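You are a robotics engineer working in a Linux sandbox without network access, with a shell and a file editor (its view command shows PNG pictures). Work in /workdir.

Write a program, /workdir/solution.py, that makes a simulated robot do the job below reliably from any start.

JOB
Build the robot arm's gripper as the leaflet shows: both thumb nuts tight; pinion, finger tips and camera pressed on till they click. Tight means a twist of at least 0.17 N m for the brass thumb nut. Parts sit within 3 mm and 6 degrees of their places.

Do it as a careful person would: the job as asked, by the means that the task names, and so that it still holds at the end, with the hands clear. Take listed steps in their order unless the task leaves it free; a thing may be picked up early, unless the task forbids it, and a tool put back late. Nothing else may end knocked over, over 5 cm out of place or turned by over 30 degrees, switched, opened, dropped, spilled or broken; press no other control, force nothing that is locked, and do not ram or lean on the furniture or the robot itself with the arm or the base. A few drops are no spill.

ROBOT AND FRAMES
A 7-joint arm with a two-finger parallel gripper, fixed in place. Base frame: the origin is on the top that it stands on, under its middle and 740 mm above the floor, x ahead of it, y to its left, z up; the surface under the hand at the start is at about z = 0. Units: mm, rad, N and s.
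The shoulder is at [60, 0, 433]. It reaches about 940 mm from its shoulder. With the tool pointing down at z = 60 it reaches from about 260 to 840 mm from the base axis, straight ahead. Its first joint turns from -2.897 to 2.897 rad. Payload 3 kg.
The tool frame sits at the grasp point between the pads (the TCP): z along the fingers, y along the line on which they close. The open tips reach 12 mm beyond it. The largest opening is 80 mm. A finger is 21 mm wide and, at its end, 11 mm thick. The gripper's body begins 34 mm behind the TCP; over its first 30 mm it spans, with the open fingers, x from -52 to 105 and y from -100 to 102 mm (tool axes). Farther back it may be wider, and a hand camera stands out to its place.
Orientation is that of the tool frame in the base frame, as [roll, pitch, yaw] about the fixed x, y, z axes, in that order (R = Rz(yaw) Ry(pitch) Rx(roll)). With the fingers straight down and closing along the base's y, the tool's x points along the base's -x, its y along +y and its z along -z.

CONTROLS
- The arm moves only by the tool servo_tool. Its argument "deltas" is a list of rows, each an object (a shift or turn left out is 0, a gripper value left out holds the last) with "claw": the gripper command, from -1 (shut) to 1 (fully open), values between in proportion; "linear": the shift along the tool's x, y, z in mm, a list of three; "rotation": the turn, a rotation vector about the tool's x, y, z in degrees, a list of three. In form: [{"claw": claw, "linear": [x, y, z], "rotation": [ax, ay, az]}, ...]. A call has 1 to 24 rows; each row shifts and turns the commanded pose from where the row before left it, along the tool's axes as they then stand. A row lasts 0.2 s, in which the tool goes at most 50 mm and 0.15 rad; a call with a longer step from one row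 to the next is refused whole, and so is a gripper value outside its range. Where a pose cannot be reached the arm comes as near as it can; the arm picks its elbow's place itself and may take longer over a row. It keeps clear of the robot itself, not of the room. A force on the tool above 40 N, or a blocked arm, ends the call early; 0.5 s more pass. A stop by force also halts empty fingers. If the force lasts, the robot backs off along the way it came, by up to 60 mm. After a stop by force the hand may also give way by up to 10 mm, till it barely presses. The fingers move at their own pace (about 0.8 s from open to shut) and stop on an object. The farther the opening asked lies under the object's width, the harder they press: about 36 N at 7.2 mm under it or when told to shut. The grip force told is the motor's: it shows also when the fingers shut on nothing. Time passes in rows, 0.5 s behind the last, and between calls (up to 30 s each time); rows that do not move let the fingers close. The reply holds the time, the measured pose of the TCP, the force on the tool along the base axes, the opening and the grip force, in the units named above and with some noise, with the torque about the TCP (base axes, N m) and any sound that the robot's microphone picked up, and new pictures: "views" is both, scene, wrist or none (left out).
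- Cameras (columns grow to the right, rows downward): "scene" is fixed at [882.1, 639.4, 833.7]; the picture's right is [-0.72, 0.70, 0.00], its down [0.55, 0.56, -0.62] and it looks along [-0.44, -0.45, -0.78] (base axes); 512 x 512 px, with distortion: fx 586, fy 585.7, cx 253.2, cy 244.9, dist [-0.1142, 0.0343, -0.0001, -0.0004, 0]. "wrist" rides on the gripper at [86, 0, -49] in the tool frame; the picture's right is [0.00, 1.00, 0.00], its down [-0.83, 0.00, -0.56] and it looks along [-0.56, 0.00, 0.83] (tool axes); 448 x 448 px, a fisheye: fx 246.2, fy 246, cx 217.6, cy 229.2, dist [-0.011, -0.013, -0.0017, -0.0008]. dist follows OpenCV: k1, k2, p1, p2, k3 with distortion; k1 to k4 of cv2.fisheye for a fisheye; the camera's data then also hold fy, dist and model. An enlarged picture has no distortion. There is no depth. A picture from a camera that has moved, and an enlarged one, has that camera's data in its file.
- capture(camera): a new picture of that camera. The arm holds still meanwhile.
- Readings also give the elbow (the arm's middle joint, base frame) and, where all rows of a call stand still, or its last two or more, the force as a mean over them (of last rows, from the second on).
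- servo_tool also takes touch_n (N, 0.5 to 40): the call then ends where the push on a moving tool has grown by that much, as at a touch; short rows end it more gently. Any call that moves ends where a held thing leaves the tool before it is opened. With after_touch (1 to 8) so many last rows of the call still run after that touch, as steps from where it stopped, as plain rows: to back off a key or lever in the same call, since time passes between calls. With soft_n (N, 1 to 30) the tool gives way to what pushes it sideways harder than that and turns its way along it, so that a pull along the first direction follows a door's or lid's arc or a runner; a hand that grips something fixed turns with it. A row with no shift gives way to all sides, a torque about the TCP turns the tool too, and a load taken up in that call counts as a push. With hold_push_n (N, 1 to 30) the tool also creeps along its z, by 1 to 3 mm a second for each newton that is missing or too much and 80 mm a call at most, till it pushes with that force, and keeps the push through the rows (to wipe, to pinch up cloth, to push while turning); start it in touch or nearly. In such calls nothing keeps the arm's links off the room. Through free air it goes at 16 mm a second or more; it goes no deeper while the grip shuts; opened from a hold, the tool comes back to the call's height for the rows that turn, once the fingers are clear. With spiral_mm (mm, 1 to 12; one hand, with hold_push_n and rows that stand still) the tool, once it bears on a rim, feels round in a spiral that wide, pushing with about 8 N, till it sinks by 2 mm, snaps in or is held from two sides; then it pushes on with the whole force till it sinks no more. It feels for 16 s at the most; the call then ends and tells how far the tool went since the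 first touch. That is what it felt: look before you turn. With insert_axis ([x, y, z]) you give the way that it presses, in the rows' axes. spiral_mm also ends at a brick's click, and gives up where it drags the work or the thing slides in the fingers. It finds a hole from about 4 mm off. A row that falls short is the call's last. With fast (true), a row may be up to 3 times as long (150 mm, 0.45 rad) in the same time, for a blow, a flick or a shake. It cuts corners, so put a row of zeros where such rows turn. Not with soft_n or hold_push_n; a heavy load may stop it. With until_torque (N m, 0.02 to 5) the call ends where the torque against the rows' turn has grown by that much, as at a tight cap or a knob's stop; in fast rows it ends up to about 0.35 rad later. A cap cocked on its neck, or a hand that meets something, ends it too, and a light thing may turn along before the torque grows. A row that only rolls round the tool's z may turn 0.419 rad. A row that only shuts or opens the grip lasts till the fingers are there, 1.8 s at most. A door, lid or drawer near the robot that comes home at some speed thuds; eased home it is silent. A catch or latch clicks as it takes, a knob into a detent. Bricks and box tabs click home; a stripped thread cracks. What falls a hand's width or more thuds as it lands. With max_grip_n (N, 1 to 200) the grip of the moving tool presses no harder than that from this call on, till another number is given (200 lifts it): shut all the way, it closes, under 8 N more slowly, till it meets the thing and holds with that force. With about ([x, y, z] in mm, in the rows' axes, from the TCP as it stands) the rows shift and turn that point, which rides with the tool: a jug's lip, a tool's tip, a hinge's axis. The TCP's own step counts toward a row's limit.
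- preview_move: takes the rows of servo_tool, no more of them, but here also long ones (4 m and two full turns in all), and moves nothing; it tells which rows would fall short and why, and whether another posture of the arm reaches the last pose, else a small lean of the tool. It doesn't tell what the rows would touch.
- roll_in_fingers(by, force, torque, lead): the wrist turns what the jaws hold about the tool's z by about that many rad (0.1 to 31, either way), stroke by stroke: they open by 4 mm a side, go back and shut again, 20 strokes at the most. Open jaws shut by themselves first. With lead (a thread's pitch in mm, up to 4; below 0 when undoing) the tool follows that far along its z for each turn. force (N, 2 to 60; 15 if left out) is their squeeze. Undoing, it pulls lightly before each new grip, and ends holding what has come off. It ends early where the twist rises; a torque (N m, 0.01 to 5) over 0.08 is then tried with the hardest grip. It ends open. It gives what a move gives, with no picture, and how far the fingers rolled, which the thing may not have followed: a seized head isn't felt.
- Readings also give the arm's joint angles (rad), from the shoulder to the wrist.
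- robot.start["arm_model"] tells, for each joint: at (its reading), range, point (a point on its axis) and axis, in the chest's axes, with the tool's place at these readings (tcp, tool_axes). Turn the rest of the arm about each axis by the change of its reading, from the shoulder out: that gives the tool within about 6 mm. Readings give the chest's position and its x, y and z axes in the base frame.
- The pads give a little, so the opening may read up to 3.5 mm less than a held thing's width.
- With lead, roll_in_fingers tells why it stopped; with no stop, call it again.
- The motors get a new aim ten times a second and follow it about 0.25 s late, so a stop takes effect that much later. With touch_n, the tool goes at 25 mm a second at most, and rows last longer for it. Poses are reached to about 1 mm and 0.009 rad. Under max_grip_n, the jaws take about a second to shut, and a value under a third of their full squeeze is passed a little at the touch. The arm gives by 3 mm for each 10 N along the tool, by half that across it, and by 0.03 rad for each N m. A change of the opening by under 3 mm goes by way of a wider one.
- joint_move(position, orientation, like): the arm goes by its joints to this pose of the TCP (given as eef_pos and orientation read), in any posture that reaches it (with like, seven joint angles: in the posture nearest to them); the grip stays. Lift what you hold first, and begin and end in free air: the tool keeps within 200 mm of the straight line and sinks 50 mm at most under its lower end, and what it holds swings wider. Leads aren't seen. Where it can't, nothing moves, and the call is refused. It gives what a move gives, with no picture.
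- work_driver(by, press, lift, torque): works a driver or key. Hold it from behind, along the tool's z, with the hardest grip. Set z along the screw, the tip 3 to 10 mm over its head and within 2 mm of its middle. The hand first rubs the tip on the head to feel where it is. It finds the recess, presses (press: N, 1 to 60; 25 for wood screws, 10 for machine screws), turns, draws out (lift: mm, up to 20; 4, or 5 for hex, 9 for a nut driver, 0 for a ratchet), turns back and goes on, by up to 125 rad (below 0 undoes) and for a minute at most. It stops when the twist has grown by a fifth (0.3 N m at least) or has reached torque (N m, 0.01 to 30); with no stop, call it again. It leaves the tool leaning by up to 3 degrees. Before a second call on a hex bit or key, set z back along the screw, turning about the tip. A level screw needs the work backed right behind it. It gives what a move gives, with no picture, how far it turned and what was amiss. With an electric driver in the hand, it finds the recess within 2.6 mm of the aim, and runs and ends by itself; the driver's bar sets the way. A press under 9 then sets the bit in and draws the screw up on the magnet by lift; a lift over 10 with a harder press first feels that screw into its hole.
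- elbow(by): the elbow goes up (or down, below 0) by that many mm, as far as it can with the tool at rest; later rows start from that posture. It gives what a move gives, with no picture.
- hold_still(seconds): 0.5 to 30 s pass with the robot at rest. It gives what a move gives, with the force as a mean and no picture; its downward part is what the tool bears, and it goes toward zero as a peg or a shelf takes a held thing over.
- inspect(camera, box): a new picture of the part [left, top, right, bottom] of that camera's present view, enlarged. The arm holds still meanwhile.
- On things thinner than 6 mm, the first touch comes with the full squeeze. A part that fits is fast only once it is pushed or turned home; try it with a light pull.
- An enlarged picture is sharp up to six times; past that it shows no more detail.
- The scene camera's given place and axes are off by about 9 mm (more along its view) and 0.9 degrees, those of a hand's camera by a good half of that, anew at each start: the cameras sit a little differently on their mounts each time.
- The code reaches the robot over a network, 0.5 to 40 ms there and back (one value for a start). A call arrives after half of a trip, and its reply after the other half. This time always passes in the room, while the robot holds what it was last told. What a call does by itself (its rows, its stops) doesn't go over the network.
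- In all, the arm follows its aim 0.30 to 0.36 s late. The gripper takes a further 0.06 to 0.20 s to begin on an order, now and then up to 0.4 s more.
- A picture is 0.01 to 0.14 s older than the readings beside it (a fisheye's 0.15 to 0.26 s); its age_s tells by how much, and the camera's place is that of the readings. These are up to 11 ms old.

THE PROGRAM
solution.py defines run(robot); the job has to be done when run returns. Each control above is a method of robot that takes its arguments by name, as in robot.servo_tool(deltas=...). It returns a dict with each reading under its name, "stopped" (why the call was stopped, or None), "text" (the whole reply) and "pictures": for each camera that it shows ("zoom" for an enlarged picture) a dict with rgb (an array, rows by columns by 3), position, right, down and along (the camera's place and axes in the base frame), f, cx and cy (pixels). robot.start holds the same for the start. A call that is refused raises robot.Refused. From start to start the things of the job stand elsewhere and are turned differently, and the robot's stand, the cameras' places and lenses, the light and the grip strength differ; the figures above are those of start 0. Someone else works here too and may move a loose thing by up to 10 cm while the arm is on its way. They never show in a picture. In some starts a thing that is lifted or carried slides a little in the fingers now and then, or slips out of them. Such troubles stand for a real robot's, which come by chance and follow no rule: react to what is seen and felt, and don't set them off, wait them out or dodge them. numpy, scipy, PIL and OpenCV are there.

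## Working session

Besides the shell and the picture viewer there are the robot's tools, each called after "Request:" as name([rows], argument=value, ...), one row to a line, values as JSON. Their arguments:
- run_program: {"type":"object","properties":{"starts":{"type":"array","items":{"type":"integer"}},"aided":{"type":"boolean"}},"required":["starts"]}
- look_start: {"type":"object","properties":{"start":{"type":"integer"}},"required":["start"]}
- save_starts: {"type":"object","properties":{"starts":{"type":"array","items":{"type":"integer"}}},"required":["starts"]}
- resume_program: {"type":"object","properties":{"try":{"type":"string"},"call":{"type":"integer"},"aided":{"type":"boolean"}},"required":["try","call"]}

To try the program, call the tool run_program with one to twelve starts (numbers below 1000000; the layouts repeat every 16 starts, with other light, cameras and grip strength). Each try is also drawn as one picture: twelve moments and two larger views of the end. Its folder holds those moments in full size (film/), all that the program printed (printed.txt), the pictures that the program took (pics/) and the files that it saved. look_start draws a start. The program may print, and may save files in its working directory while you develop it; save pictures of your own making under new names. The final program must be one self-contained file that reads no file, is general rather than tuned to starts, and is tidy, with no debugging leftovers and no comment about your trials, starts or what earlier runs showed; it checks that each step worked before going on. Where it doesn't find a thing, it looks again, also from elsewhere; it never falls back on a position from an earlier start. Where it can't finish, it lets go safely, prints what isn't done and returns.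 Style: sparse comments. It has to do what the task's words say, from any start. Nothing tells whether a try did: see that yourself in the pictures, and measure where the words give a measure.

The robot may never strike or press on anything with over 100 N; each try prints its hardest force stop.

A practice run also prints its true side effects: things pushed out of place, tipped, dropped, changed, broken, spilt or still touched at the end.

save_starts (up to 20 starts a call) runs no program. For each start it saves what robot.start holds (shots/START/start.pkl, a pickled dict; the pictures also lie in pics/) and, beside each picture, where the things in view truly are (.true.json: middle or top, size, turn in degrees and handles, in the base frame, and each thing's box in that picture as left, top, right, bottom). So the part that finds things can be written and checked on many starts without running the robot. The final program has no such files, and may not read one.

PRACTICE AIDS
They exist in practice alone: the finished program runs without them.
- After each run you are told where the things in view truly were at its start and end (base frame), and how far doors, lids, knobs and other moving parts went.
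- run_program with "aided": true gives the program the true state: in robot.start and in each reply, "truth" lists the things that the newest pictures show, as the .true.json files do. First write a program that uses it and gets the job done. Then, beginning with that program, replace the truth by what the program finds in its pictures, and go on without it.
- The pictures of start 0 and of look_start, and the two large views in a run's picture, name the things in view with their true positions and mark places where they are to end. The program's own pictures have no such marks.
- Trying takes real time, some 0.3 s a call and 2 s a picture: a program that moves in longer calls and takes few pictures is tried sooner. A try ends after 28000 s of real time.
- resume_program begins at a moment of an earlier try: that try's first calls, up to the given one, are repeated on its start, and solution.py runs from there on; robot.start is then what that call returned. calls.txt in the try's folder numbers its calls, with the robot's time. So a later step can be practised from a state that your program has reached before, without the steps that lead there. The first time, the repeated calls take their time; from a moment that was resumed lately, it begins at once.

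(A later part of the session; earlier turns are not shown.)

```bash
cd /workdir; cat dev/geo.py dev/models.py
```

```text
import re
from contextlib import suppress
from functools import cached_property
from heapq import heappop, heappush
from itertools import islice, product

import cv2
import numpy as np
from scipy import ndimage
from scipy.spatial import ConvexHull, cKDTree
from scipy.spatial.transform import Rotation


# ---------------------------------------------------------------- frames

UP = np.array([0.0, 0.0, 1.0])


def unit(vector):
    return vector / max(np.linalg.norm(vector), 1e-9)


def turn(vector):
    return Rotation.from_rotvec(np.asarray(vector, float)).as_matrix()


def frame(place=(0, 0, 0), axes=None):
    T = np.eye(4)
    T[:3, 3] = place
    if axes is not None:
        T[:3, :3] = axes
    return T


def flat(x, y, z, yaw):
    return frame((x, y, z), turn((0, 0, yaw)))


def apply(T, points):
    return np.asarray(points, float) @ T[:3, :3].T + T[:3, 3]


def inverse(T):
    return frame(-T[:3, :3].T @ T[:3, 3], T[:3, :3].T)


def shifted(T, by):
    return frame(T[:3, 3] + by, T[:3, :3])


def yaw_of(T):
    return np.arctan2(T[1, 0], T[0, 0])


def wrap(angle, period=2 * np.pi):
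    return (angle + period / 2) % period - period / 2


def rotation_between(A, B):
    """The rotation vector, in base axes, that takes A's axes to B's."""
    return Rotation.from_matrix(B[:3, :3] @ A[:3, :3].T).as_rotvec()


# ---------------------------------------------------------------- solids

class Solid:
    """A convex body: the hull of its corners, grown by a radius."""

    def __init__(self, corners, radius=0.0):
        self.corners = np.asarray(corners, float)
        self.radius = radius


def prism(outline, z0, z1, radius=0.0):
    return Solid([(x, y, z) for z in {z0 + radius, z1 - radius} for x, y in outline], radius)


def box(x0, x1, y0, y1, z0, z1, radius=0.0):
    r = radius
    return prism([(x, y) for x in (x0 + r, x1 - r) for y in (y0 + r, y1 - r)], z0, z1, r)


def circle(x, y, r, n=36):
    a = np.arange(n) * 2 * np.pi / n
    return np.c_[x + r * np.cos(a), y + r * np.sin(a)]


def rod(x, y, r, z0, z1, radius=0.0):
    return prism(circle(x, y, r - radius), z0, z1, radius)


def rounded(hx, hy, r):
    ring = circle(0, 0, r, 24) @ turn((0, 0, np.pi / 24))[:2, :2] / np.cos(np.pi / 24)
    return ring + np.sign(ring) * (hx - r, hy - r)


def surface(solids, spacing):
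    """Points all over the faces of the solids."""
    points = []
    for solid in solids:
        hull = ConvexHull(solid.corners)
        for corners, plane in zip(solid.corners[hull.simplices], hull.equations):
            n = int(np.linalg.norm(corners - corners[[1, 2, 0]], axis=1).max() / spacing) + 1
            shares = np.array([(i, j, n - i - j) for i in range(n + 1) for j in range(n + 1 - i)]) / n
            points.append(shares @ corners + plane[:3] * solid.radius)
    points = np.concatenate(points)
    points = points[np.argsort(-np.abs(points).sum(1))]
    return points[np.unique(np.round(points / spacing), axis=0, return_index=True)[1]]


def bounds(solids):
    return (np.min([s.corners.min(0) - s.radius for s in solids], 0),
            np.max([s.corners.max(0) + s.radius for s in solids], 0))


def distance_to_block(origin, rays, solid, T, margin=0.0):
    """How far the rays go before they meet the solid's bounding box; inf where they miss it."""
    low, high = bounds([solid])
    start, along = apply(inverse(T), origin), rays @ T[:3, :3] + 1e-9
    a, b = (low - margin - start) / along, (high + margin - start) / along
    enter, leave = np.minimum(a, b).max(1), np.maximum(a, b).min(1)
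    return np.where((enter < leave) & (leave > 0), enter, np.inf)


def behind(eye, points, blocks):
    """Which of the points the blocks hide from the eye."""
    ways = np.linalg.norm(points - eye, axis=1)
    hidden = np.zeros(len(points), bool)
    for solid, T in blocks:
        hidden |= distance_to_block(eye, (points - eye) / ways[:, None], solid, T, 0.5) < ways - 3
    return hidden


# ---------------------------------------------------------------- pictures

class View:
    """A picture with its camera, and the solids of the hand where they show in it."""

    def __init__(self, picture):
        self.picture = picture
        self.rgb = np.asarray(picture['rgb'])
        self.focal = np.array([picture['f'], picture.get('fy', picture['f'])])
        self.centre = np.array([picture['cx'], picture['cy']])
        self.model = picture.get('model')
        self.dist = np.asarray(picture.get('dist', ()), float)
        axes = np.array([picture['right'], picture['down'], picture['along']], float)
        u, _, vt = np.linalg.svd(axes)
        self.pose = frame(picture['position'], (u @ vt).T)
        self.inks = {}
        self.hand = []

    def depth(self, points):
        return (points - self.pose[:3, 3]) @ self.pose[:3, 2]

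    def project(self, points):
        q = (np.atleast_2d(points) - self.pose[:3, 3]) @ self.pose[:3, :3]
        if self.model == 'fisheye':
            r = np.maximum(np.hypot(q[:, 0], q[:, 1]), 1e-9)
            t = np.arctan2(r, q[:, 2])
            xy = q[:, :2] * (t * np.polyval([*self.dist[::-1], 1], np.minimum(t * t, 2)) / r)[:, None]
        else:
            xy = q[:, :2] / np.maximum(q[:, 2:], 1e-3)
            if self.model:
                r2 = np.minimum((xy ** 2).sum(1, keepdims=True), 1)
                xy = xy * (1 + self.dist[0] * r2 + self.dist[1] * r2 ** 2)
        return xy * self.focal + self.centre

    def rays(self, pixels):
        seen = (np.atleast_2d(pixels) - self.centre) / self.focal
        if self.model == 'fisheye':
            r = np.maximum(np.linalg.norm(seen, axis=1), 1e-9)
            t = r
            for _ in range(6):
                t = r / np.polyval([*self.dist[::-1], 1], np.minimum(t * t, 2))
            q = np.c_[seen * (np.sin(t) / r)[:, None], np.cos(t)]
        else:
            xy = seen
            for _ in range(6 if self.model else 0):
                r2 = (xy ** 2).sum(1, keepdims=True)
                xy = seen / (1 + self.dist[0] * r2 + self.dist[1] * r2 ** 2)
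            q = np.c_[xy, np.ones(len(xy))]
        return q / np.linalg.norm(q, axis=1, keepdims=True) @ self.pose[:3, :3].T

    def on_level(self, pixels, z):
        rays = self.rays(pixels)
        return self.pose[:3, 3] + rays * ((z - self.pose[2, 3]) / np.minimum(rays[:, 2], -0.02))[:, None]

    def ink(self, name):
        """A one-channel picture in which the named colour is high."""
        if name not in self.inks:
            rgb = cv2.GaussianBlur(self.rgb.astype(np.float32), (0, 0), 0.8)
            r, g, b = np.moveaxis(rgb, 2, 0)
            total = r + g + b + 45
            self.inks[name] = {
                'light': lambda: total / total.mean() / 2,
                'dark': lambda: -total / total.mean() / 2,
                'black': lambda: -1.5 * (2 * g - r - b) / total - total / total.mean() / 2,
                'white': lambda: (r - 0.3 * g) / total.mean() * 2,
                'blue': lambda: (2 * b - r - g) / total,
                'warm': lambda: 2 * (r - b) / total,
                'green': lambda: 3 * (2 * g - r - b) / total - total / total.mean() / 3,
            }[name]()
        return self.inks[name]


def sample(image, pixels):
    pixels = pixels.astype(np.float32)
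    return cv2.remap(image, pixels[..., 0], pixels[..., 1], cv2.INTER_LINEAR, borderMode=cv2.BORDER_REPLICATE)


def hull_of(view, solid, T):
    """The solid's outline in the picture: corner numbers, pixels, outward normals, radius in pixels."""
    corners = apply(T, solid.corners)
    pixels = view.project(corners)
    order = cv2.convexHull(pixels.astype(np.float32), returnPoints=False)[:, 0]
    ring = pixels[order]
    sides = np.roll(ring, -1, 0) - ring
    normals = np.c_[sides[:, 1], -sides[:, 0]] / np.maximum(np.linalg.norm(sides, axis=1, keepdims=True), 1e-9)
    return order, ring, normals, solid.radius * view.focal[0] / max(view.depth(corners.mean(0)), 1)


def within(hull, pixels, margin):
    _, ring, normals, radius = hull
    return (pixels @ normals.T - (ring * normals).sum(1)).max(1) < radius + margin


def outline(view, solids, T, hiding=(), spacing=4.0):
    """Points on the joint outline of the solids: in their frame, normals in the picture, radii."""
    hulls = [hull_of(view, s, T) for s in solids]
    points, normals, radii, owner = [], [], [], []
    for i, (solid, (order, ring, outward, _)) in enumerate(zip(solids, hulls)):
        ends = np.r_[0, np.cumsum(np.linalg.norm(np.roll(ring, -1, 0) - ring, axis=1))]
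        at = np.linspace(0, ends[-1], int(np.clip(ends[-1] / spacing, 4, 400)), endpoint=False) + 1e-3
        side = np.clip(np.searchsorted(ends, at) - 1, 0, len(order) - 1)
        share = ((at - ends[side]) / np.maximum(np.diff(ends)[side], 1e-9))[:, None]
        points.append(solid.corners[order[side]] * (1 - share) + solid.corners[np.roll(order, -1)[side]] * share)
        normals.append(outward[side])
        radii.append(np.full(len(at), solid.radius))
        owner.append(np.full(len(at), i))
    points, normals, radii, owner = map(np.concatenate, (points, normals, radii, owner))
    pixels = edge_pixels(view, apply(T, points), normals, radii)
    keep = ((pixels > 4) & (pixels < np.array(view.rgb.shape[1::-1]) - 5)).all(1)
    for i, hull in enumerate(hulls):
        keep &= (owner == i) | ~within(hull, pixels + 2 * normals, 0.3)
    for solid, place in view.hand:
        keep &= ~within(hull_of(view, solid, place), pixels, 5)
    keep &= ~behind(view.pose[:3, 3], apply(T, points), hiding)
    return points[keep], normals[keep], radii[keep]


def edge_pixels(view, points, normals, radii):
    """Where rounded edges show: a sphere off the lens axis is drawn wider."""
    rays = points - view.pose[:3, 3]
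    across = np.c_[-normals[:, 1], normals[:, 0], np.zeros(len(normals))] @ view.pose[:3, :3].T
    out = np.cross(across, rays)
    out /= np.maximum(np.linalg.norm(out, axis=1, keepdims=True), 1e-9)
    return view.project(points + out * radii[:, None])


def find_edges(view, ink, pixels, normals, reach):
    """The offsets along the normals at which the ink drops most, and the size of the drop."""
    steps = np.arange(-reach - 3, reach + 3.1, 0.5)
    line = pixels[:, None] + normals[:, None] * steps[:, None]
    side = np.c_[-normals[:, 1], normals[:, 0]][:, None]
    level = sum(sample(view.ink(ink), line + k * side) for k in (-1, 0, 1)) / 3
    drop = level[:, :-4] - level[:, 4:]
    at = steps[2:-2]
    best = np.argmax((drop * np.exp(-0.5 * (at / (reach + 1)) ** 2))[:, 2:-2], axis=1) + 2
    rows = np.arange(len(pixels))
    strength = drop[rows, best]
    colour = sum(sample(view.rgb.astype(np.float32), line + k * side) for k in (-1, 0, 1))
    change = np.linalg.norm(colour[:, :-4] - colour[:, 4:], axis=2)
    near = best[:, None] + np.arange(-2, 3)
    best = np.clip(best + np.argmax(change[rows[:, None], near], axis=1) - 2, 1, len(at) - 2)
    a, b, c = (change[rows, best + k] for k in (-1, 0, 1))
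    return at[best] + 0.25 * np.clip((a - c) / np.minimum(a - 2 * b + c, -1e-6), -2, 2), strength


def fit_edges(scene, start, spread, reaches=(12, 8, 5, 3, 3)):
    """Fits parameters so that model outlines meet the edges in pictures.

    scene(x) lists (view, pose, features, hiding), a feature being (solids, ink); spread is
    how far each parameter is expected to lie from its start. Returns the parameters, the
    share of the outline that was matched, and the parameters' standard errors.
    """
    start, spread = np.asarray(start, float), np.asarray(spread, float)
    x = start.copy()
    step = np.minimum(spread * 1e-3, 1e-3)
    for reach in reaches:
        marks = []
        for i, (view, T, features, hiding) in enumerate(scene(x)):
            found = []
            for solids, ink in features:
                points, normals, radii = outline(view, solids, T, hiding)
                if len(points):
                    pixels = edge_pixels(view, apply(T, points), normals, radii)
                    offset, strength = find_edges(view, ink, pixels, normals, reach)
                    bulge = ((pixels - view.project(apply(T, points))) * normals).sum(1)
                    leeway = np.maximum(0.45 * view.focal[0] / np.linalg.norm(apply(T, points) - view.pose[:3, 3], axis=1), 1.5)
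                    found.append((points, normals, (pixels * normals).sum(1) + offset - bulge, strength, leeway))
            if found:
                marks.append((i, *map(np.concatenate, zip(*found))))
        if not marks:
            return x, 0.0, spread

        def misses(x):
            now = scene(x)
            return np.concatenate([(now[i][0].project(apply(now[i][1], p)) * n).sum(1) - at for i, p, n, at, *_ in marks])

        trust = np.clip((np.concatenate([m[4] for m in marks]) - 0.01) / 0.05, 0, 1)
        miss = misses(x)
        J = np.array([(misses(x + d) - miss) / d.sum() for d in np.diag(step)]).T
        move = np.zeros(len(x))
        for scale in np.geomspace(reach, max(reach / 4, 0.7), 8):
            left = miss + J @ move
            weight = trust / (1 + (left / scale) ** 2) ** 2 / 9
            H = J.T @ (J * weight[:, None]) + np.diag(spread ** -2.0)
            move = -np.linalg.solve(H, J.T @ (miss * weight) + (x - start) / spread ** 2)
        x = x + move
    scene(x)
    matched = np.mean((np.abs(miss + J @ move) < np.concatenate([m[5] for m in marks])) & (trust > 0.3))
    return x, matched, np.sqrt(np.diag(np.linalg.inv(H)))


# ---------------------------------------------------------------- the kit
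# Each part has its origin on its underside. The housing's is on the table, under the servo's
# shaft, with the camera's peg at +x, +y.

DECK, RIM, POST_TOP, STUD_TOP = 34.8, 40.5, 59.5, 74.6
STUDS = (46.0, -46.0)
PEG = (50.0, 48.0)
JAW_POST = 38.0


def jaw_solids():
    teeth = [prism([(x - 2.1, 18.8), (x + 2.1, 18.8), (x + 0.5, 14.1), (x - 0.5, 14.1), (x, 21)], 0, 24)
             for x in -72.7 + 2 * np.pi * np.arange(12)]
    return [box(-76, 5, 18.8, 30.9, 0, 24), box(-5, 5, -8, 20, 14.5, 24), box(-5, 5, -8, 8, 14.5, 43.8),
            box(-2.9, 2.9, -5, 5, 42, 56.8, 0.5), *teeth]


def pinion_solids():
    tooth = np.array([(12.5, -1.7), (12.5, 1.7), (16, 1.35), (16, -1.35), (17.9, 0.5), (17.9, -0.5)])
    return [rod(0, 0, 13.5, 1, 11.2), *[prism(tooth @ turn((0, 0, k * np.pi / 8))[:2, :2], 1, 11.2) for k in range(16)]]


SOLIDS = {
    'housing': [box(-83.8, 83.8, -58, 58, 0, 6), prism(rounded(66, 57, 6.5), 6, DECK),
                *[rod(0, y, 7.4, DECK, POST_TOP) for y in STUDS], *[rod(0, y, 2.9, POST_TOP, STUD_TOP, 0.5) for y in STUDS],
                *[box(*sides, DECK, RIM) for sides in ((-66, 66, 31.4, 34.9), (-66, 66, -34.9, -31.4), (62, 66, -34.9, 34.9),
                                                       (-66, -62, -34.9, 34.9), (20, 62, -13.7, 13.7), (-62, -40, -13.7, 13.7))]],
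    'peg': [box(PEG[0] - 4, PEG[0] + 4, PEG[1] - 4, PEG[1] + 4, DECK, 46.4, 0.4)],
    'servo': [box(-30, 10, -10, 10, 0, 37.2, 0.5), box(-37, 17, -9.8, 9.8, 27.8, 29.8, 0.3),
              rod(0, 0, 6.3, 36, 39.6), rod(0, 0, 3, 39.1, 46.2, 0.5)],
    'pinion': pinion_solids(),
    'jaw': jaw_solids(),
    'bridge': [prism(rounded(18.5, 56.5, 8.5), 0, 4, 0.5), box(-8, 8, -14, 14, 0, 16, 1)],
    'nut': [rod(0, 0, 12.15, 4.5, 14), rod(0, 0, 7, 0, 5)],
    'tip': [box(-7.5, 7.5, -10, 10, 0, 23.2, 1.8)],
    'camera': [box(-9, 9, -9, 9, 0, 22.3, 1.6), rod(0, 0, 6.5, 21, 27.8, 0.5)],
    'leaflet': [Solid([(x, y, z) for x in (-210, 210) for y, z in ((0, 0), (0, 297), (-172, 87.4))])],
    'wall': [box(-900, 900, -262, -260, 0, 600)],
    'stand': [box(-180, 147, -135, 215, 70, 100), rod(0, 0, 109, 0, 70)],
}
LEAFLET_LEAN = frame(axes=turn((0.47, 0, 0)))
POCKET = box(-30.5, 10.5, -10.5, 10.5, DECK, DECK)

# Outlines that show as edges, each with the ink that is higher inside it.
FEATURES = {
    'housing': [(SOLIDS['housing'], 'white'), (SOLIDS['peg'], 'dark'), ([POCKET], 'dark'),
                ([box(20.1, 62, -13.7, 13.7, 40.2, 40.2)], 'light'), ([box(-62, -40.1, -13.7, 13.7, 40.2, 40.2)], 'light'),
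                ([box(-62, 62, -31.4, 31.4, RIM, RIM)], 'dark')],
    'servo': [(SOLIDS['servo'][:3], 'dark'), (SOLIDS['servo'][3:], 'warm')],
    'pinion': [(SOLIDS['pinion'], 'warm')],
    'jaw': [(SOLIDS['jaw'], 'blue')],
    'bridge': [(SOLIDS['bridge'], 'black')],
    'nut': [(SOLIDS['nut'], 'warm')],
    'tip': [(SOLIDS['tip'], 'warm')],
    'camera': [(SOLIDS['camera'][:1], 'green'), (SOLIDS['camera'][1:], 'black')],
}
# The mouths of through holes, underneath and on top.
HOLES = {'bridge': [[rod(0, y, 3.5, z, z) for y in STUDS] for z in (0, 4)], 'nut': [[rod(0, 0, 3.65, z, z)] for z in (0, 14)]}
SOCKETS = {'tip': (2.9, 5, 0), 'pinion': (3, 3, 1)}
COUNT = {'bridge': 1, 'servo': 1, 'pinion': 1, 'jaw': 2, 'nut': 2, 'tip': 2, 'camera': 1}
SYMMETRY = {'housing': 2, 'servo': 1, 'pinion': 16, 'jaw': 1, 'bridge': 2, 'nut': 24, 'tip': 2, 'camera': 4}
SURFACES = {kind: surface(solids, {'leaflet': 12, 'wall': 35, 'stand': 8}.get(kind, 3)) for kind, solids in SOLIDS.items()}
SURFACES['bridge'] = surface([box(-18.5, 18.5, -56.5, 56.5, 0, 4), SOLIDS['bridge'][1]], 3)


class Thing:
    def __init__(self, kind, pose, score=1.0):
        self.kind, self.pose, self.score = kind, pose, score
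        self.grade = 0.0

    def overlaps(self, other):
        large = {self.kind, other.kind} <= {'servo', 'bridge'} or self.kind == other.kind == 'jaw'
        return np.linalg.norm((self.middle - other.middle)[:2]) < (30 if large else 12)

    @property
    def middle(self):
        return apply(self.pose, np.mean(bounds(SOLIDS[self.kind]), 0))

    @property
    def upright(self):
        return self.pose[2, 2] > np.cos(0.12)

    @property
    def radius(self):
        return np.linalg.norm(np.ptp(SURFACES[self.kind], axis=0)) / 2

    @property
    def overturned(self):
        height = sum(bounds(SOLIDS[self.kind]))[2]
        return Thing(self.kind, self.pose @ frame(height * UP, turn((np.pi, 0, 0))), self.score)

    @property
    def points(self):
        return apply(self.pose, SURFACES[self.kind])

    @property
    def blocks(self):
        return [(solid, self.pose) for solid in SOLIDS[self.kind][:8 if self.kind == 'housing' else 4]]
```

```bash
cd /workdir; cat dev/sight.py
```

```text
# ---------------------------------------------------------------- finding things

def table_tint(view):
    """The table's colour in this picture, or None if too little of it shows."""
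    all_tints, tint = tints(view)[::3, ::3].reshape(-1, 3), np.array([-0.3, -0.08, 0])
    for spread in (0.15, 0.09, 0.09):
        near = all_tints[(np.linalg.norm((all_tints - tint)[:, :2], axis=1) < spread) & (all_tints[:, 2] > 3.7)]
        if len(near) < 0.03 * len(all_tints):
            return None
        tint = np.median(near, 0)
    return tint


def tints(view):
    r, g, b = np.moveaxis(np.log(cv2.GaussianBlur(view.rgb.astype(np.float32), (0, 0), 0.6) + 8), 2, 0)
    return np.dstack([r - g, b - g, g])


def colour_masks(view, table):
    red, blue, light = np.moveaxis(tints(view) - table, 2, 0)
    hue, strength = np.degrees(np.arctan2(blue, red)), np.hypot(red, blue)
    bare = ((strength < 0.1) & (light > -0.9)).astype(np.float32)
    light = light - cv2.blur(light * bare, (81, 81)) / (cv2.blur(bare, (81, 81)) + 0.01)
    plain = (hue > -8) & (hue < 58) & (strength > 0.16) & (strength < 0.48)
    grey = (red > -0.06) & (strength < 0.48) & (light < np.where(plain, -0.02, -0.7))
    return {
        'table': (strength < 0.12) & (light > -0.65),
        'white': plain & (light > -0.3),
        'servo': grey,
        'bridge': grey,
        'jaw': (hue > 75) & (hue < 135) & (strength > 0.3),
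        'tip': (hue > -12) & (hue < 15) & (strength > 0.55),
        'pinion': (hue > -40) & (hue < -12) & (strength > 0.45),
        'nut': (hue > -85) & (hue < -40) & (strength > 0.35),
        'camera': (hue > -178) & (hue < -115) & (strength > 0.13) & (light < 0.1),
    }


def evidence_for(kind, masks):
    """+1 where the picture has the kind's colour, below 0 where the kind cannot be, 0 where it does not tell."""
    coloured = np.any([masks[other] for other in ('jaw', 'tip', 'pinion', 'nut', 'camera')], 0)
    evidence = np.where(masks[kind], 1, np.where(coloured, -0.2, -1)).astype(np.float32)
    if kind in ('camera', 'servo', 'nut'):
        evidence[(evidence < 0) & ~masks['table']] = 0
    if kind == 'camera':
        evidence[evidence < 0] = -0.4
        evidence[masks['servo']] = 0.7
    return evidence


def covered(view, blocks, margin, nearer=1e6):
    """The pixels in which any of the blocks shows, or the rim of the lens."""
    rows, columns = view.rgb.shape[:2]
    grid = np.stack(np.meshgrid(np.arange(1.5, columns, 4), np.arange(1.5, rows, 4)), -1)
    rays = view.rays(grid.reshape(-1, 2))
    hit = rays @ view.pose[:3, 2] < 0.56
    for solid, T in blocks:
        hit |= distance_to_block(view.pose[:3, 3], rays, solid, T, margin) < nearer
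    return cv2.resize(hit.reshape(grid.shape[:2]).astype(np.float32), (columns, rows)) > 0.3


def silhouette(view, solids, T, scale=1.0):
    """The solids drawn on a small patch, and the patch's corner in the scaled picture."""
    rings = [view.project(apply(T, s.corners + s.radius * np.sign(s.corners - s.corners.mean(0)))) * scale for s in solids]
    corner = np.floor(np.concatenate(rings).min(0)).astype(int) - 5
    size = np.clip(np.ceil(np.concatenate(rings).max(0)).astype(int) + 6 - corner, 1, 2000)
    patch = np.zeros(size[::-1], np.uint8)
    for ring in rings:
        cv2.fillConvexPoly(patch, cv2.convexHull(np.round((ring - corner) * 16).astype(np.int32)), 1, shift=4)
    return patch, corner


def cut(image, corner, size):
    """A part of the image; zero where it lies outside."""
    shift = np.float32([[1, 0, -corner[0]], [0, 1, -corner[1]]])
    return cv2.warpAffine(image, shift, (int(size[0]), int(size[1])), flags=cv2.INTER_NEAREST)


class Stencil:
    """Slides a kind's silhouette over the evidence near a place."""

    def __init__(self, view, evidence, kind, place):
        self.view, self.kind = view, kind
        self.per_mm = np.linalg.norm(np.diff(view.project([place, place + view.pose[:3, 0]]), axis=0))
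        self.scale = scale = min(1.0, 55 / (np.linalg.norm(np.subtract(*bounds(SOLIDS[kind]))) * self.per_mm))
        self.small = cv2.warpAffine(cv2.GaussianBlur(evidence, (0, 0), 0.4 / scale), np.float32([[scale, 0, 0], [0, scale, 0]]),
                                    tuple(int(n * scale) + 1 for n in evidence.shape[::-1]))

    def slide(self, T, reach):
        """The best score within reach, and the shift in pixels that gives it."""
        slack = int(reach * self.per_mm * self.scale) + 2
        patch, corner = silhouette(self.view, SOLIDS[self.kind], T, self.scale)
        ring = cv2.dilate(patch, np.ones((7, 7), np.uint8)) - patch
        near = cut(self.small, corner - slack, np.array(patch.shape[::-1]) + 2 * slack)
        score = (cv2.matchTemplate(near, patch.astype(np.float32), cv2.TM_CCORR)
                 - cv2.matchTemplate(np.maximum(near, 0), ring.astype(np.float32), cv2.TM_CCORR)) / max(patch.sum(), 1)
        _, top, _, at = cv2.minMaxLoc(score)
        return top, (np.array(at) - slack) / self.scale


def match(view, evidence, kind, poses, reach):
    """The kind in that one of the poses, shifted on the level, whose silhouette fits the evidence best."""
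    stencil = Stencil(view, evidence, kind, Thing(kind, poses[0]).middle)
    score, shift, T = max(((*stencil.slide(T, reach), T) for T in poses), key=lambda option: option[0])
    middle = Thing(kind, T).middle
    return Thing(kind, shifted(T, view.on_level(view.project(middle) + shift, middle[2])[0] - middle), score)


def turned_poses(kind, place, count=24):
    """The kind upright with its middle over place, in all turns that look different."""
    middle = np.mean(bounds(SOLIDS[kind]), 0) * (1, 1, 0)
    period = 2 * np.pi / SYMMETRY[kind]
    turns = 1 if kind == 'nut' else max(count // SYMMETRY[kind], 4)
    return [flat(*place[:2], 0, k * period / turns) @ frame(-middle) for k in range(turns)]


def facing(view, T):
    return T[:3, 2] @ unit(view.pose[:3, 3] - T[:3, 3])


def showing(view, kind, T, hiding=()):
    """The kind at T as fit_edges takes it, with the holes in the face that is turned to the camera."""
    side = facing(view, T)
    holes = [(HOLES[kind][int(side > 0)], 'dark')] if kind in HOLES and abs(side) > 0.25 else []
    return view, T, FEATURES[kind] + holes, hiding


def refine(view, thing, hiding=(), reaches=(8, 5, 3, 3)):
    """The thing after a fit of its place and turn; its score is the share of its outline found."""
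    def pose(x):
        return shifted(thing.pose, (x[0], x[1], 0)) @ frame(axes=turn(thing.pose[2, :3] * x[2]))
    x, matched, _ = fit_edges(lambda x: [showing(view, thing.kind, pose(x), hiding)], np.zeros(3), (4, 4, 0.15), reaches)
    return Thing(thing.kind, pose(x), matched)


def find_held(view, held, spread):
    """A held part in the tool frame, as the picture shows it."""
    def pose(x):
        return frame(x[:3], turn(x[3:])) @ held.pose
    x, matched, _ = fit_edges(lambda x: [showing(view, held.kind, view.tool @ pose(x))], np.zeros(6), spread, (25, 16, 10, 6, 4, 3))
    return Thing(held.kind, pose(x), matched)


def find_slide(view, held):
    """How a held part has moved since it showed at that pose in the tool frame, and the share of its outline found.

    The pads leave it little freedom but to sink and to swing about their closing line.
    """
    sinking = -view.tool[2, :3] * (1, 0, 1)

    def slide(x):
        return frame(x[0] * sinking + (x[1], x[2], 0), turn((0, x[3], 0)))

    def attempt(sunk, freedom, reaches):
        x, matched, _ = fit_edges(lambda x: [showing(view, held.kind, view.tool @ slide(x) @ held.pose)],
                                  (sunk, 0, 0, 0), freedom * np.array([3, 0.4, 0.2, 0.05]), reaches)
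        return slide(x), matched

    unmoved = attempt(0, 0.01, (3,))
    moved = max((attempt(sunk, 1, (14, 9, 6, 4, 3)) for sunk in (0, 3, 6, 9)), key=lambda option: option[1])
    return moved if moved[1] > unmoved[1] + 0.12 else unmoved


def with_shaft(view, brass, T, score):
    """A servo at T, scored by whether brass shows where its shaft would be."""
    patch, corner = silhouette(view, [rod(0, 0, 6, 38, 47)], T)
    return Thing('servo', T, score + (0.1 if cut(brass.astype(np.uint8), corner, patch.shape[::-1])[patch > 0].any() else -0.2))


def spot(view, table, hiding, kinds=COUNT):
    """The loose parts that stand on the table in this picture."""
    masks = colour_masks(view, table)
    blind = covered(view, hiding, 3)
    found = []
    for kind in kinds:
        low, high = bounds(SOLIDS[kind])
        evidence = evidence_for(kind, masks) * ~blind
        tried = ~masks[kind]
        for _ in range(12):
            count, labels, stats, centres = cv2.connectedComponentsWithStats(((evidence > 0) & ~tried).astype(np.uint8))
            places = view.on_level(centres, 0.4 * high[2])
            area = stats[:, 4] * (np.linalg.norm(places - view.pose[:3, 3], axis=1) / view.focal[0]) ** 2
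            area /= np.prod(np.sort(high - low)[1:])
            likely = [i for i in range(1, count) if 0.1 < area[i] < 5 and stats[i, 4] > 12 and np.hypot(*places[i, :2]) < 1050]
            if not likely:
                break
            i = min(likely, key=lambda i: abs(np.log(area[i] / 0.8)))
            thing = match(view, evidence, kind, turned_poses(kind, places[i]), 0.5 * np.linalg.norm(high - low))
            thing = match(view, evidence, kind, [thing.pose @ flat(0, 0, 0, a) for a in (0, -0.13, -0.065, 0.065, 0.13)], 8)
            if kind == 'servo':
                thing = max((with_shaft(view, masks['nut'], T, thing.score)
                             for T in (thing.pose, thing.pose @ flat(-20, 0, 0, np.pi))), key=lambda t: t.score)
            patch, corner = silhouette(view, SOLIDS[kind], thing.pose)
            ring = cv2.dilate(patch, np.ones((9, 9), np.uint8)) > patch
            on_table = cut(masks['table'].astype(np.uint8), corner, patch.shape[::-1])[ring].mean()
            if thing.score > 0.3 and on_table > 0.25:
                found.append(thing)
                taken = cut(cv2.dilate(patch, np.ones((3, 3), np.uint8)), -corner, blind.shape[::-1]) > 0
                evidence[taken] = 0
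                blind |= taken & (kind == 'bridge' and thing.score > 0.55)
            else:
                tried |= labels == i
    kept = []
    for thing in sorted(found, key=lambda t: -t.score):
        if not any(thing.overlaps(other) for other in kept):
            kept.append(thing)
    return kept


def all_turns(kind):
    """Orientations some 22 degrees apart, without those that look alike."""
    sector = 2 * np.pi / SYMMETRY[kind] - 0.05
    ups = [up for up in product((-1, -0.4, 0, 0.4, 1), repeat=3)
           if np.abs(up).max() == 1 and np.arctan2(up[1], up[0]) % (2 * np.pi) < sector]
    tilts = [turn(unit(np.cross(up, UP) + (1e-6, 0, 0)) * np.arccos(unit(np.array(up))[2])) for up in ups]
    return [turn((0, 0, k * np.pi / 8)) @ tilt for tilt in tilts for k in range(16)]


def lumps(views, evidences, place, hiding):
    """The middles of the spaces near place that the pictures show filled, the largest first."""
    cells = np.moveaxis(np.mgrid[-96:97:4, -96:97:4, 2:120:4], 0, -1) + np.r_[place[:2], 0]
    points, votes = cells.reshape(-1, 3), []
    for view, evidence in zip(views, evidences):
        vote = sample(np.pad(evidence, 1), view.project(points).reshape(len(cells), -1, 2) + 1).ravel()
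        votes.append(vote * ~behind(view.pose[:3, 3], points, hiding))
    filled = ((np.array(votes) > 0.4).sum(0) > 1) & (np.min(votes, 0) > -0.3)
    labels, count = ndimage.label(filled.reshape(cells.shape[:3]))
    sizes = np.bincount(labels.ravel())[1:]
    return [cells[labels == i + 1].mean(0) for i in np.argsort(-sizes) if sizes[i] > 20]


def socket_shown(view, thing):
    """From 1 if the picture shows the part's socket where it would be, to -1 if it should but does not."""
    if thing.kind not in SOCKETS or facing(view, thing.pose) > -0.3:
        return 0.0
    hx, hy, z = SOCKETS[thing.kind]
    inner, outer = (sample(view.ink('light'), view.project(apply(thing.pose, np.c_[ring, np.full(36, z)]))[None])
                    for ring in (circle(0, 0, 0.6) * (hx, hy), circle(0, 0, 1) * (hx + 2.5, hy + 2.5)))
    return np.clip((0.85 - inner.mean() / outer.mean()) / 0.12, -1, 1)


def fit_lying(views, evidences, kind, place, hiding):
    """The kind near place, in the few ways of lying that fit the pictures best."""
    stencils = []
    for view, evidence in zip(views, evidences):
        hidden = covered(view, hiding, 1, np.linalg.norm(view.pose[:3, 3] - place) - 10)
        stencils.append(Stencil(view, np.where(hidden, np.maximum(evidence, 0), evidence), kind, place))
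    centre = SURFACES[kind].mean(0)

    def placed(axes, place, reach):
        scores, shifts = zip(*[stencil.slide(frame(place - axes @ centre, axes), reach) for stencil in stencils])
        rays = [view.rays(view.project(place) + shift)[0] for view, shift in zip(views, shifts)]
        across = [(np.eye(3) - np.outer(ray, ray)) * max(score, 0.01) for ray, score in zip(rays, scores)]
        return np.mean(scores), axes, np.linalg.solve(sum(across), sum(A @ view.pose[:3, 3] for A, view in zip(across, views)))

    def polished(axes, place):
        for step in (0.2, 0.12, 0.07):
            _, axes, place = max((placed(turn(step * np.array(way)) @ axes, place, 3) for way in product((0, -1, 1), repeat=3)),
                                 key=lambda option: option[0])

        def pose(x):
            return frame(place + x[:3], turn(x[3:]) @ axes) @ frame(-centre)
        x, matched, _ = fit_edges(lambda x: [showing(view, kind, pose(x), hiding) for view in views], np.zeros(6),
                                  (2, 2, 2, 0.12, 0.12, 0.12), (8, 5, 3, 3))
        thing = Thing(kind, pose(x))
        thing.score = (matched + np.mean([stencil.slide(thing.pose, 0)[0] for stencil in stencils])) / 2
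        return thing

    starts = []
    for _, axes, middle in sorted((placed(axes, place, 10) for axes in all_turns(kind)), key=lambda option: -option[0])[:60]:
        alike = 2 if SYMMETRY[kind] > 2 else [0, 2]
        if len(starts) < 8 and all(np.abs((axes.T @ other)[alike, alike]).min() < 0.88 or axes[:, 2] @ other[:, 2] < 0 for other, _ in starts):
            starts.append((axes, middle))
    return [polished(*start) for start in starts]


def find_lying(views, table, kind, place, others):
    """The part of the kind near place, however and on whatever it lies; None if there is none."""
    dark = ('servo', 'bridge', 'camera', 'peg', 'stand')
    alike = [block for thing in others if thing.kind in (kind, 'leaflet') or {kind, thing.kind} <= set(dark) for block in thing.blocks]
    hiding = [block for thing in others if thing.kind != 'wall' for block in thing.blocks]
    evidences = []
    for view in views:
        tint = table_tint(view)
        evidences.append(evidence_for(kind, colour_masks(view, table if tint is None else tint)) * ~covered(view, alike + view.hand, 2))
    props = cKDTree(np.concatenate([thing.points for thing in others]))

    def credit(thing):
        gap = min(thing.points[:, 2].min(), props.query(thing.points)[0].min())
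        sockets = sum(socket_shown(view, thing) for view in views)
        return thing.score + 0.05 * sockets + 0.02 * thing.upright - 0.025 * np.clip(abs(gap - 0.8) - 1, 0, 4)

    for middle in lumps(views, evidences, place, hiding)[:3]:
        options = fit_lying(views, evidences, kind, middle, hiding)
        DEBUG(options=options)
        thing = max(options, key=credit)
        if thing.score > 0.45:
            return at_rest(thing, props.query(thing.points)[0].min() < 3)
    return None


def at_rest(thing, propped):
    """The thing levelled and set on the table, where it is near enough to that."""
    pose = thing.pose
    if pose[2, 2] > np.cos(0.12 if propped else 0.35):
        pose = flat(*thing.middle, yaw_of(pose)) @ frame(-apply(inverse(pose), thing.middle))
    low = pose[2, 3] if pose[2, 2] == 1 else apply(pose, SURFACES[thing.kind])[:, 2].min()
    return Thing(thing.kind, shifted(pose, -low * UP) if low < (2.5 if propped else 8) else pose, thing.score)


CELL = 5.0
GROUND = np.dstack([*np.meshgrid(*[np.arange(-220, 220) * CELL] * 2), np.zeros((440, 440))])


def ground_map(view, image, z=0.0):
    """The image as seen from above, at a level, in the cells of GROUND."""
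    places = GROUND + (0, 0, z)
    pixels = view.project(places.reshape(-1, 3)).reshape(*places.shape[:2], 2)
    seen = ((pixels > 0) & (pixels < np.array(image.shape[::-1]) - 1)).all(2) & (view.depth(places) > 50)
    return sample(image.astype(np.float32), pixels) * seen


def find_housing(view, table):
    """A white block with table all round it; which end is which is left open."""
    masks = colour_masks(view, table)
    radius = np.hypot(*np.mgrid[-28:29, -28:29]) * CELL
    disc, ring = radius < 55, (radius > 112) & (radius < 140)
    white, green = ground_map(view, masks['white'], 20), ground_map(view, masks['table'], 20)
    score = cv2.filter2D(white, -1, disc / disc.sum()) * cv2.filter2D(green, -1, ring / ring.sum())
    place = GROUND[np.unravel_index(np.argmax(score), score.shape)]
    evidence = np.where(masks['white'], 1, np.where(masks['table'], -1, 0.2)).astype(np.float32)
    housing = match(view, evidence, 'housing', turned_poses('housing', place, 48), 40)
    return housing if score.max() > 0.35 and housing.score > 0.5 else None


def find_leaflet(view, table, housing):
    """The leaflet, by its lower edge: white behind it, table in front and beyond both ends."""
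    masks = colour_masks(view, table)
    white, green = ground_map(view, masks['white']), ground_map(view, masks['table'])
    row, column = np.round(housing.pose[1::-1, 3] / CELL + len(white) / 2).astype(int)
    white, green, places = (m[max(row - 130, 0):row + 130, max(column - 130, 0):column + 130] for m in (white, green, GROUND))
    down_rows, across = np.mgrid[-52:53, -52:53] * CELL
    best, found = 0.45, None
    for yaw in np.radians(np.arange(0, 360, 3)):
        x, y = across * np.cos(yaw) + down_rows * np.sin(yaw), down_rows * np.cos(yaw) - across * np.sin(yaw)
        behind, front = (np.abs(x) < 205) & (y < 0) & (y > -45), (np.abs(x) < 210) & (y > 0) & (y < 20)
        ends = (np.abs(np.abs(x) - 230) < 18) & (np.abs(y + 5) < 8)
        score = (cv2.filter2D(white, -1, behind / behind.sum())
                 * cv2.filter2D(green, -1, 0.7 * front / front.sum() + 0.3 * ends / ends.sum()))
        score *= (housing.pose[:2, 3] - places[..., :2]) @ (-np.sin(yaw), np.cos(yaw)) > 60
        if score.max() > best:
            best = score.max()
            found = Thing('leaflet', flat(*places[np.unravel_index(np.argmax(score), score.shape)], yaw) @ LEAFLET_LEAN, best)
    return found


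def refine_leaflet(views, table, leaflet):
    """The leaflet's pose at which the table shows just outside its rim and not inside it."""
    rim = np.array([(x, 0, 0) for x in range(-200, 201, 20)] + [(x, 0, z) for x in (-210, 210) for z in range(10, 120, 10)], float)
    outward = np.where(rim[:, 2:] > 0, rim * (1 / 210, 0, 0), -UP)
    margins = np.multiply.outer((2, 4, 8, 16, 32), outward)
    greens = [np.pad(colour_masks(view, table)['table'] * 2 - np.float32(1), 1) for view in views]
    facing = [((apply(inverse(leaflet.pose), view.pose[:3, 3]) - rim) * outward).sum(1) < 0 for view in views]

    def contrast(pose):
        sides = apply(pose, np.concatenate([rim + margins, rim - margins]))
        shown = [sample(green, view.project(sides.reshape(-1, 3)).reshape(10, -1, 2) + 1) for view, green in zip(views, greens)]
        return sum((np.maximum(s[:5], 0) * np.maximum(-s[5:], 0))[:, seen].sum() for s, seen in zip(shown, facing))

    foot = leaflet.pose @ inverse(LEAFLET_LEAN)
    for step in (32, 16, 8, 8, 4, 4, 2, 1):
        foot = max((foot @ flat(step * x, step * y / 3, 0, step * a / 400) for x, y, a in product((0, -1, 1), repeat=3)),
                   key=lambda T: contrast(T @ LEAFLET_LEAN))
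    return foot @ LEAFLET_LEAN
```

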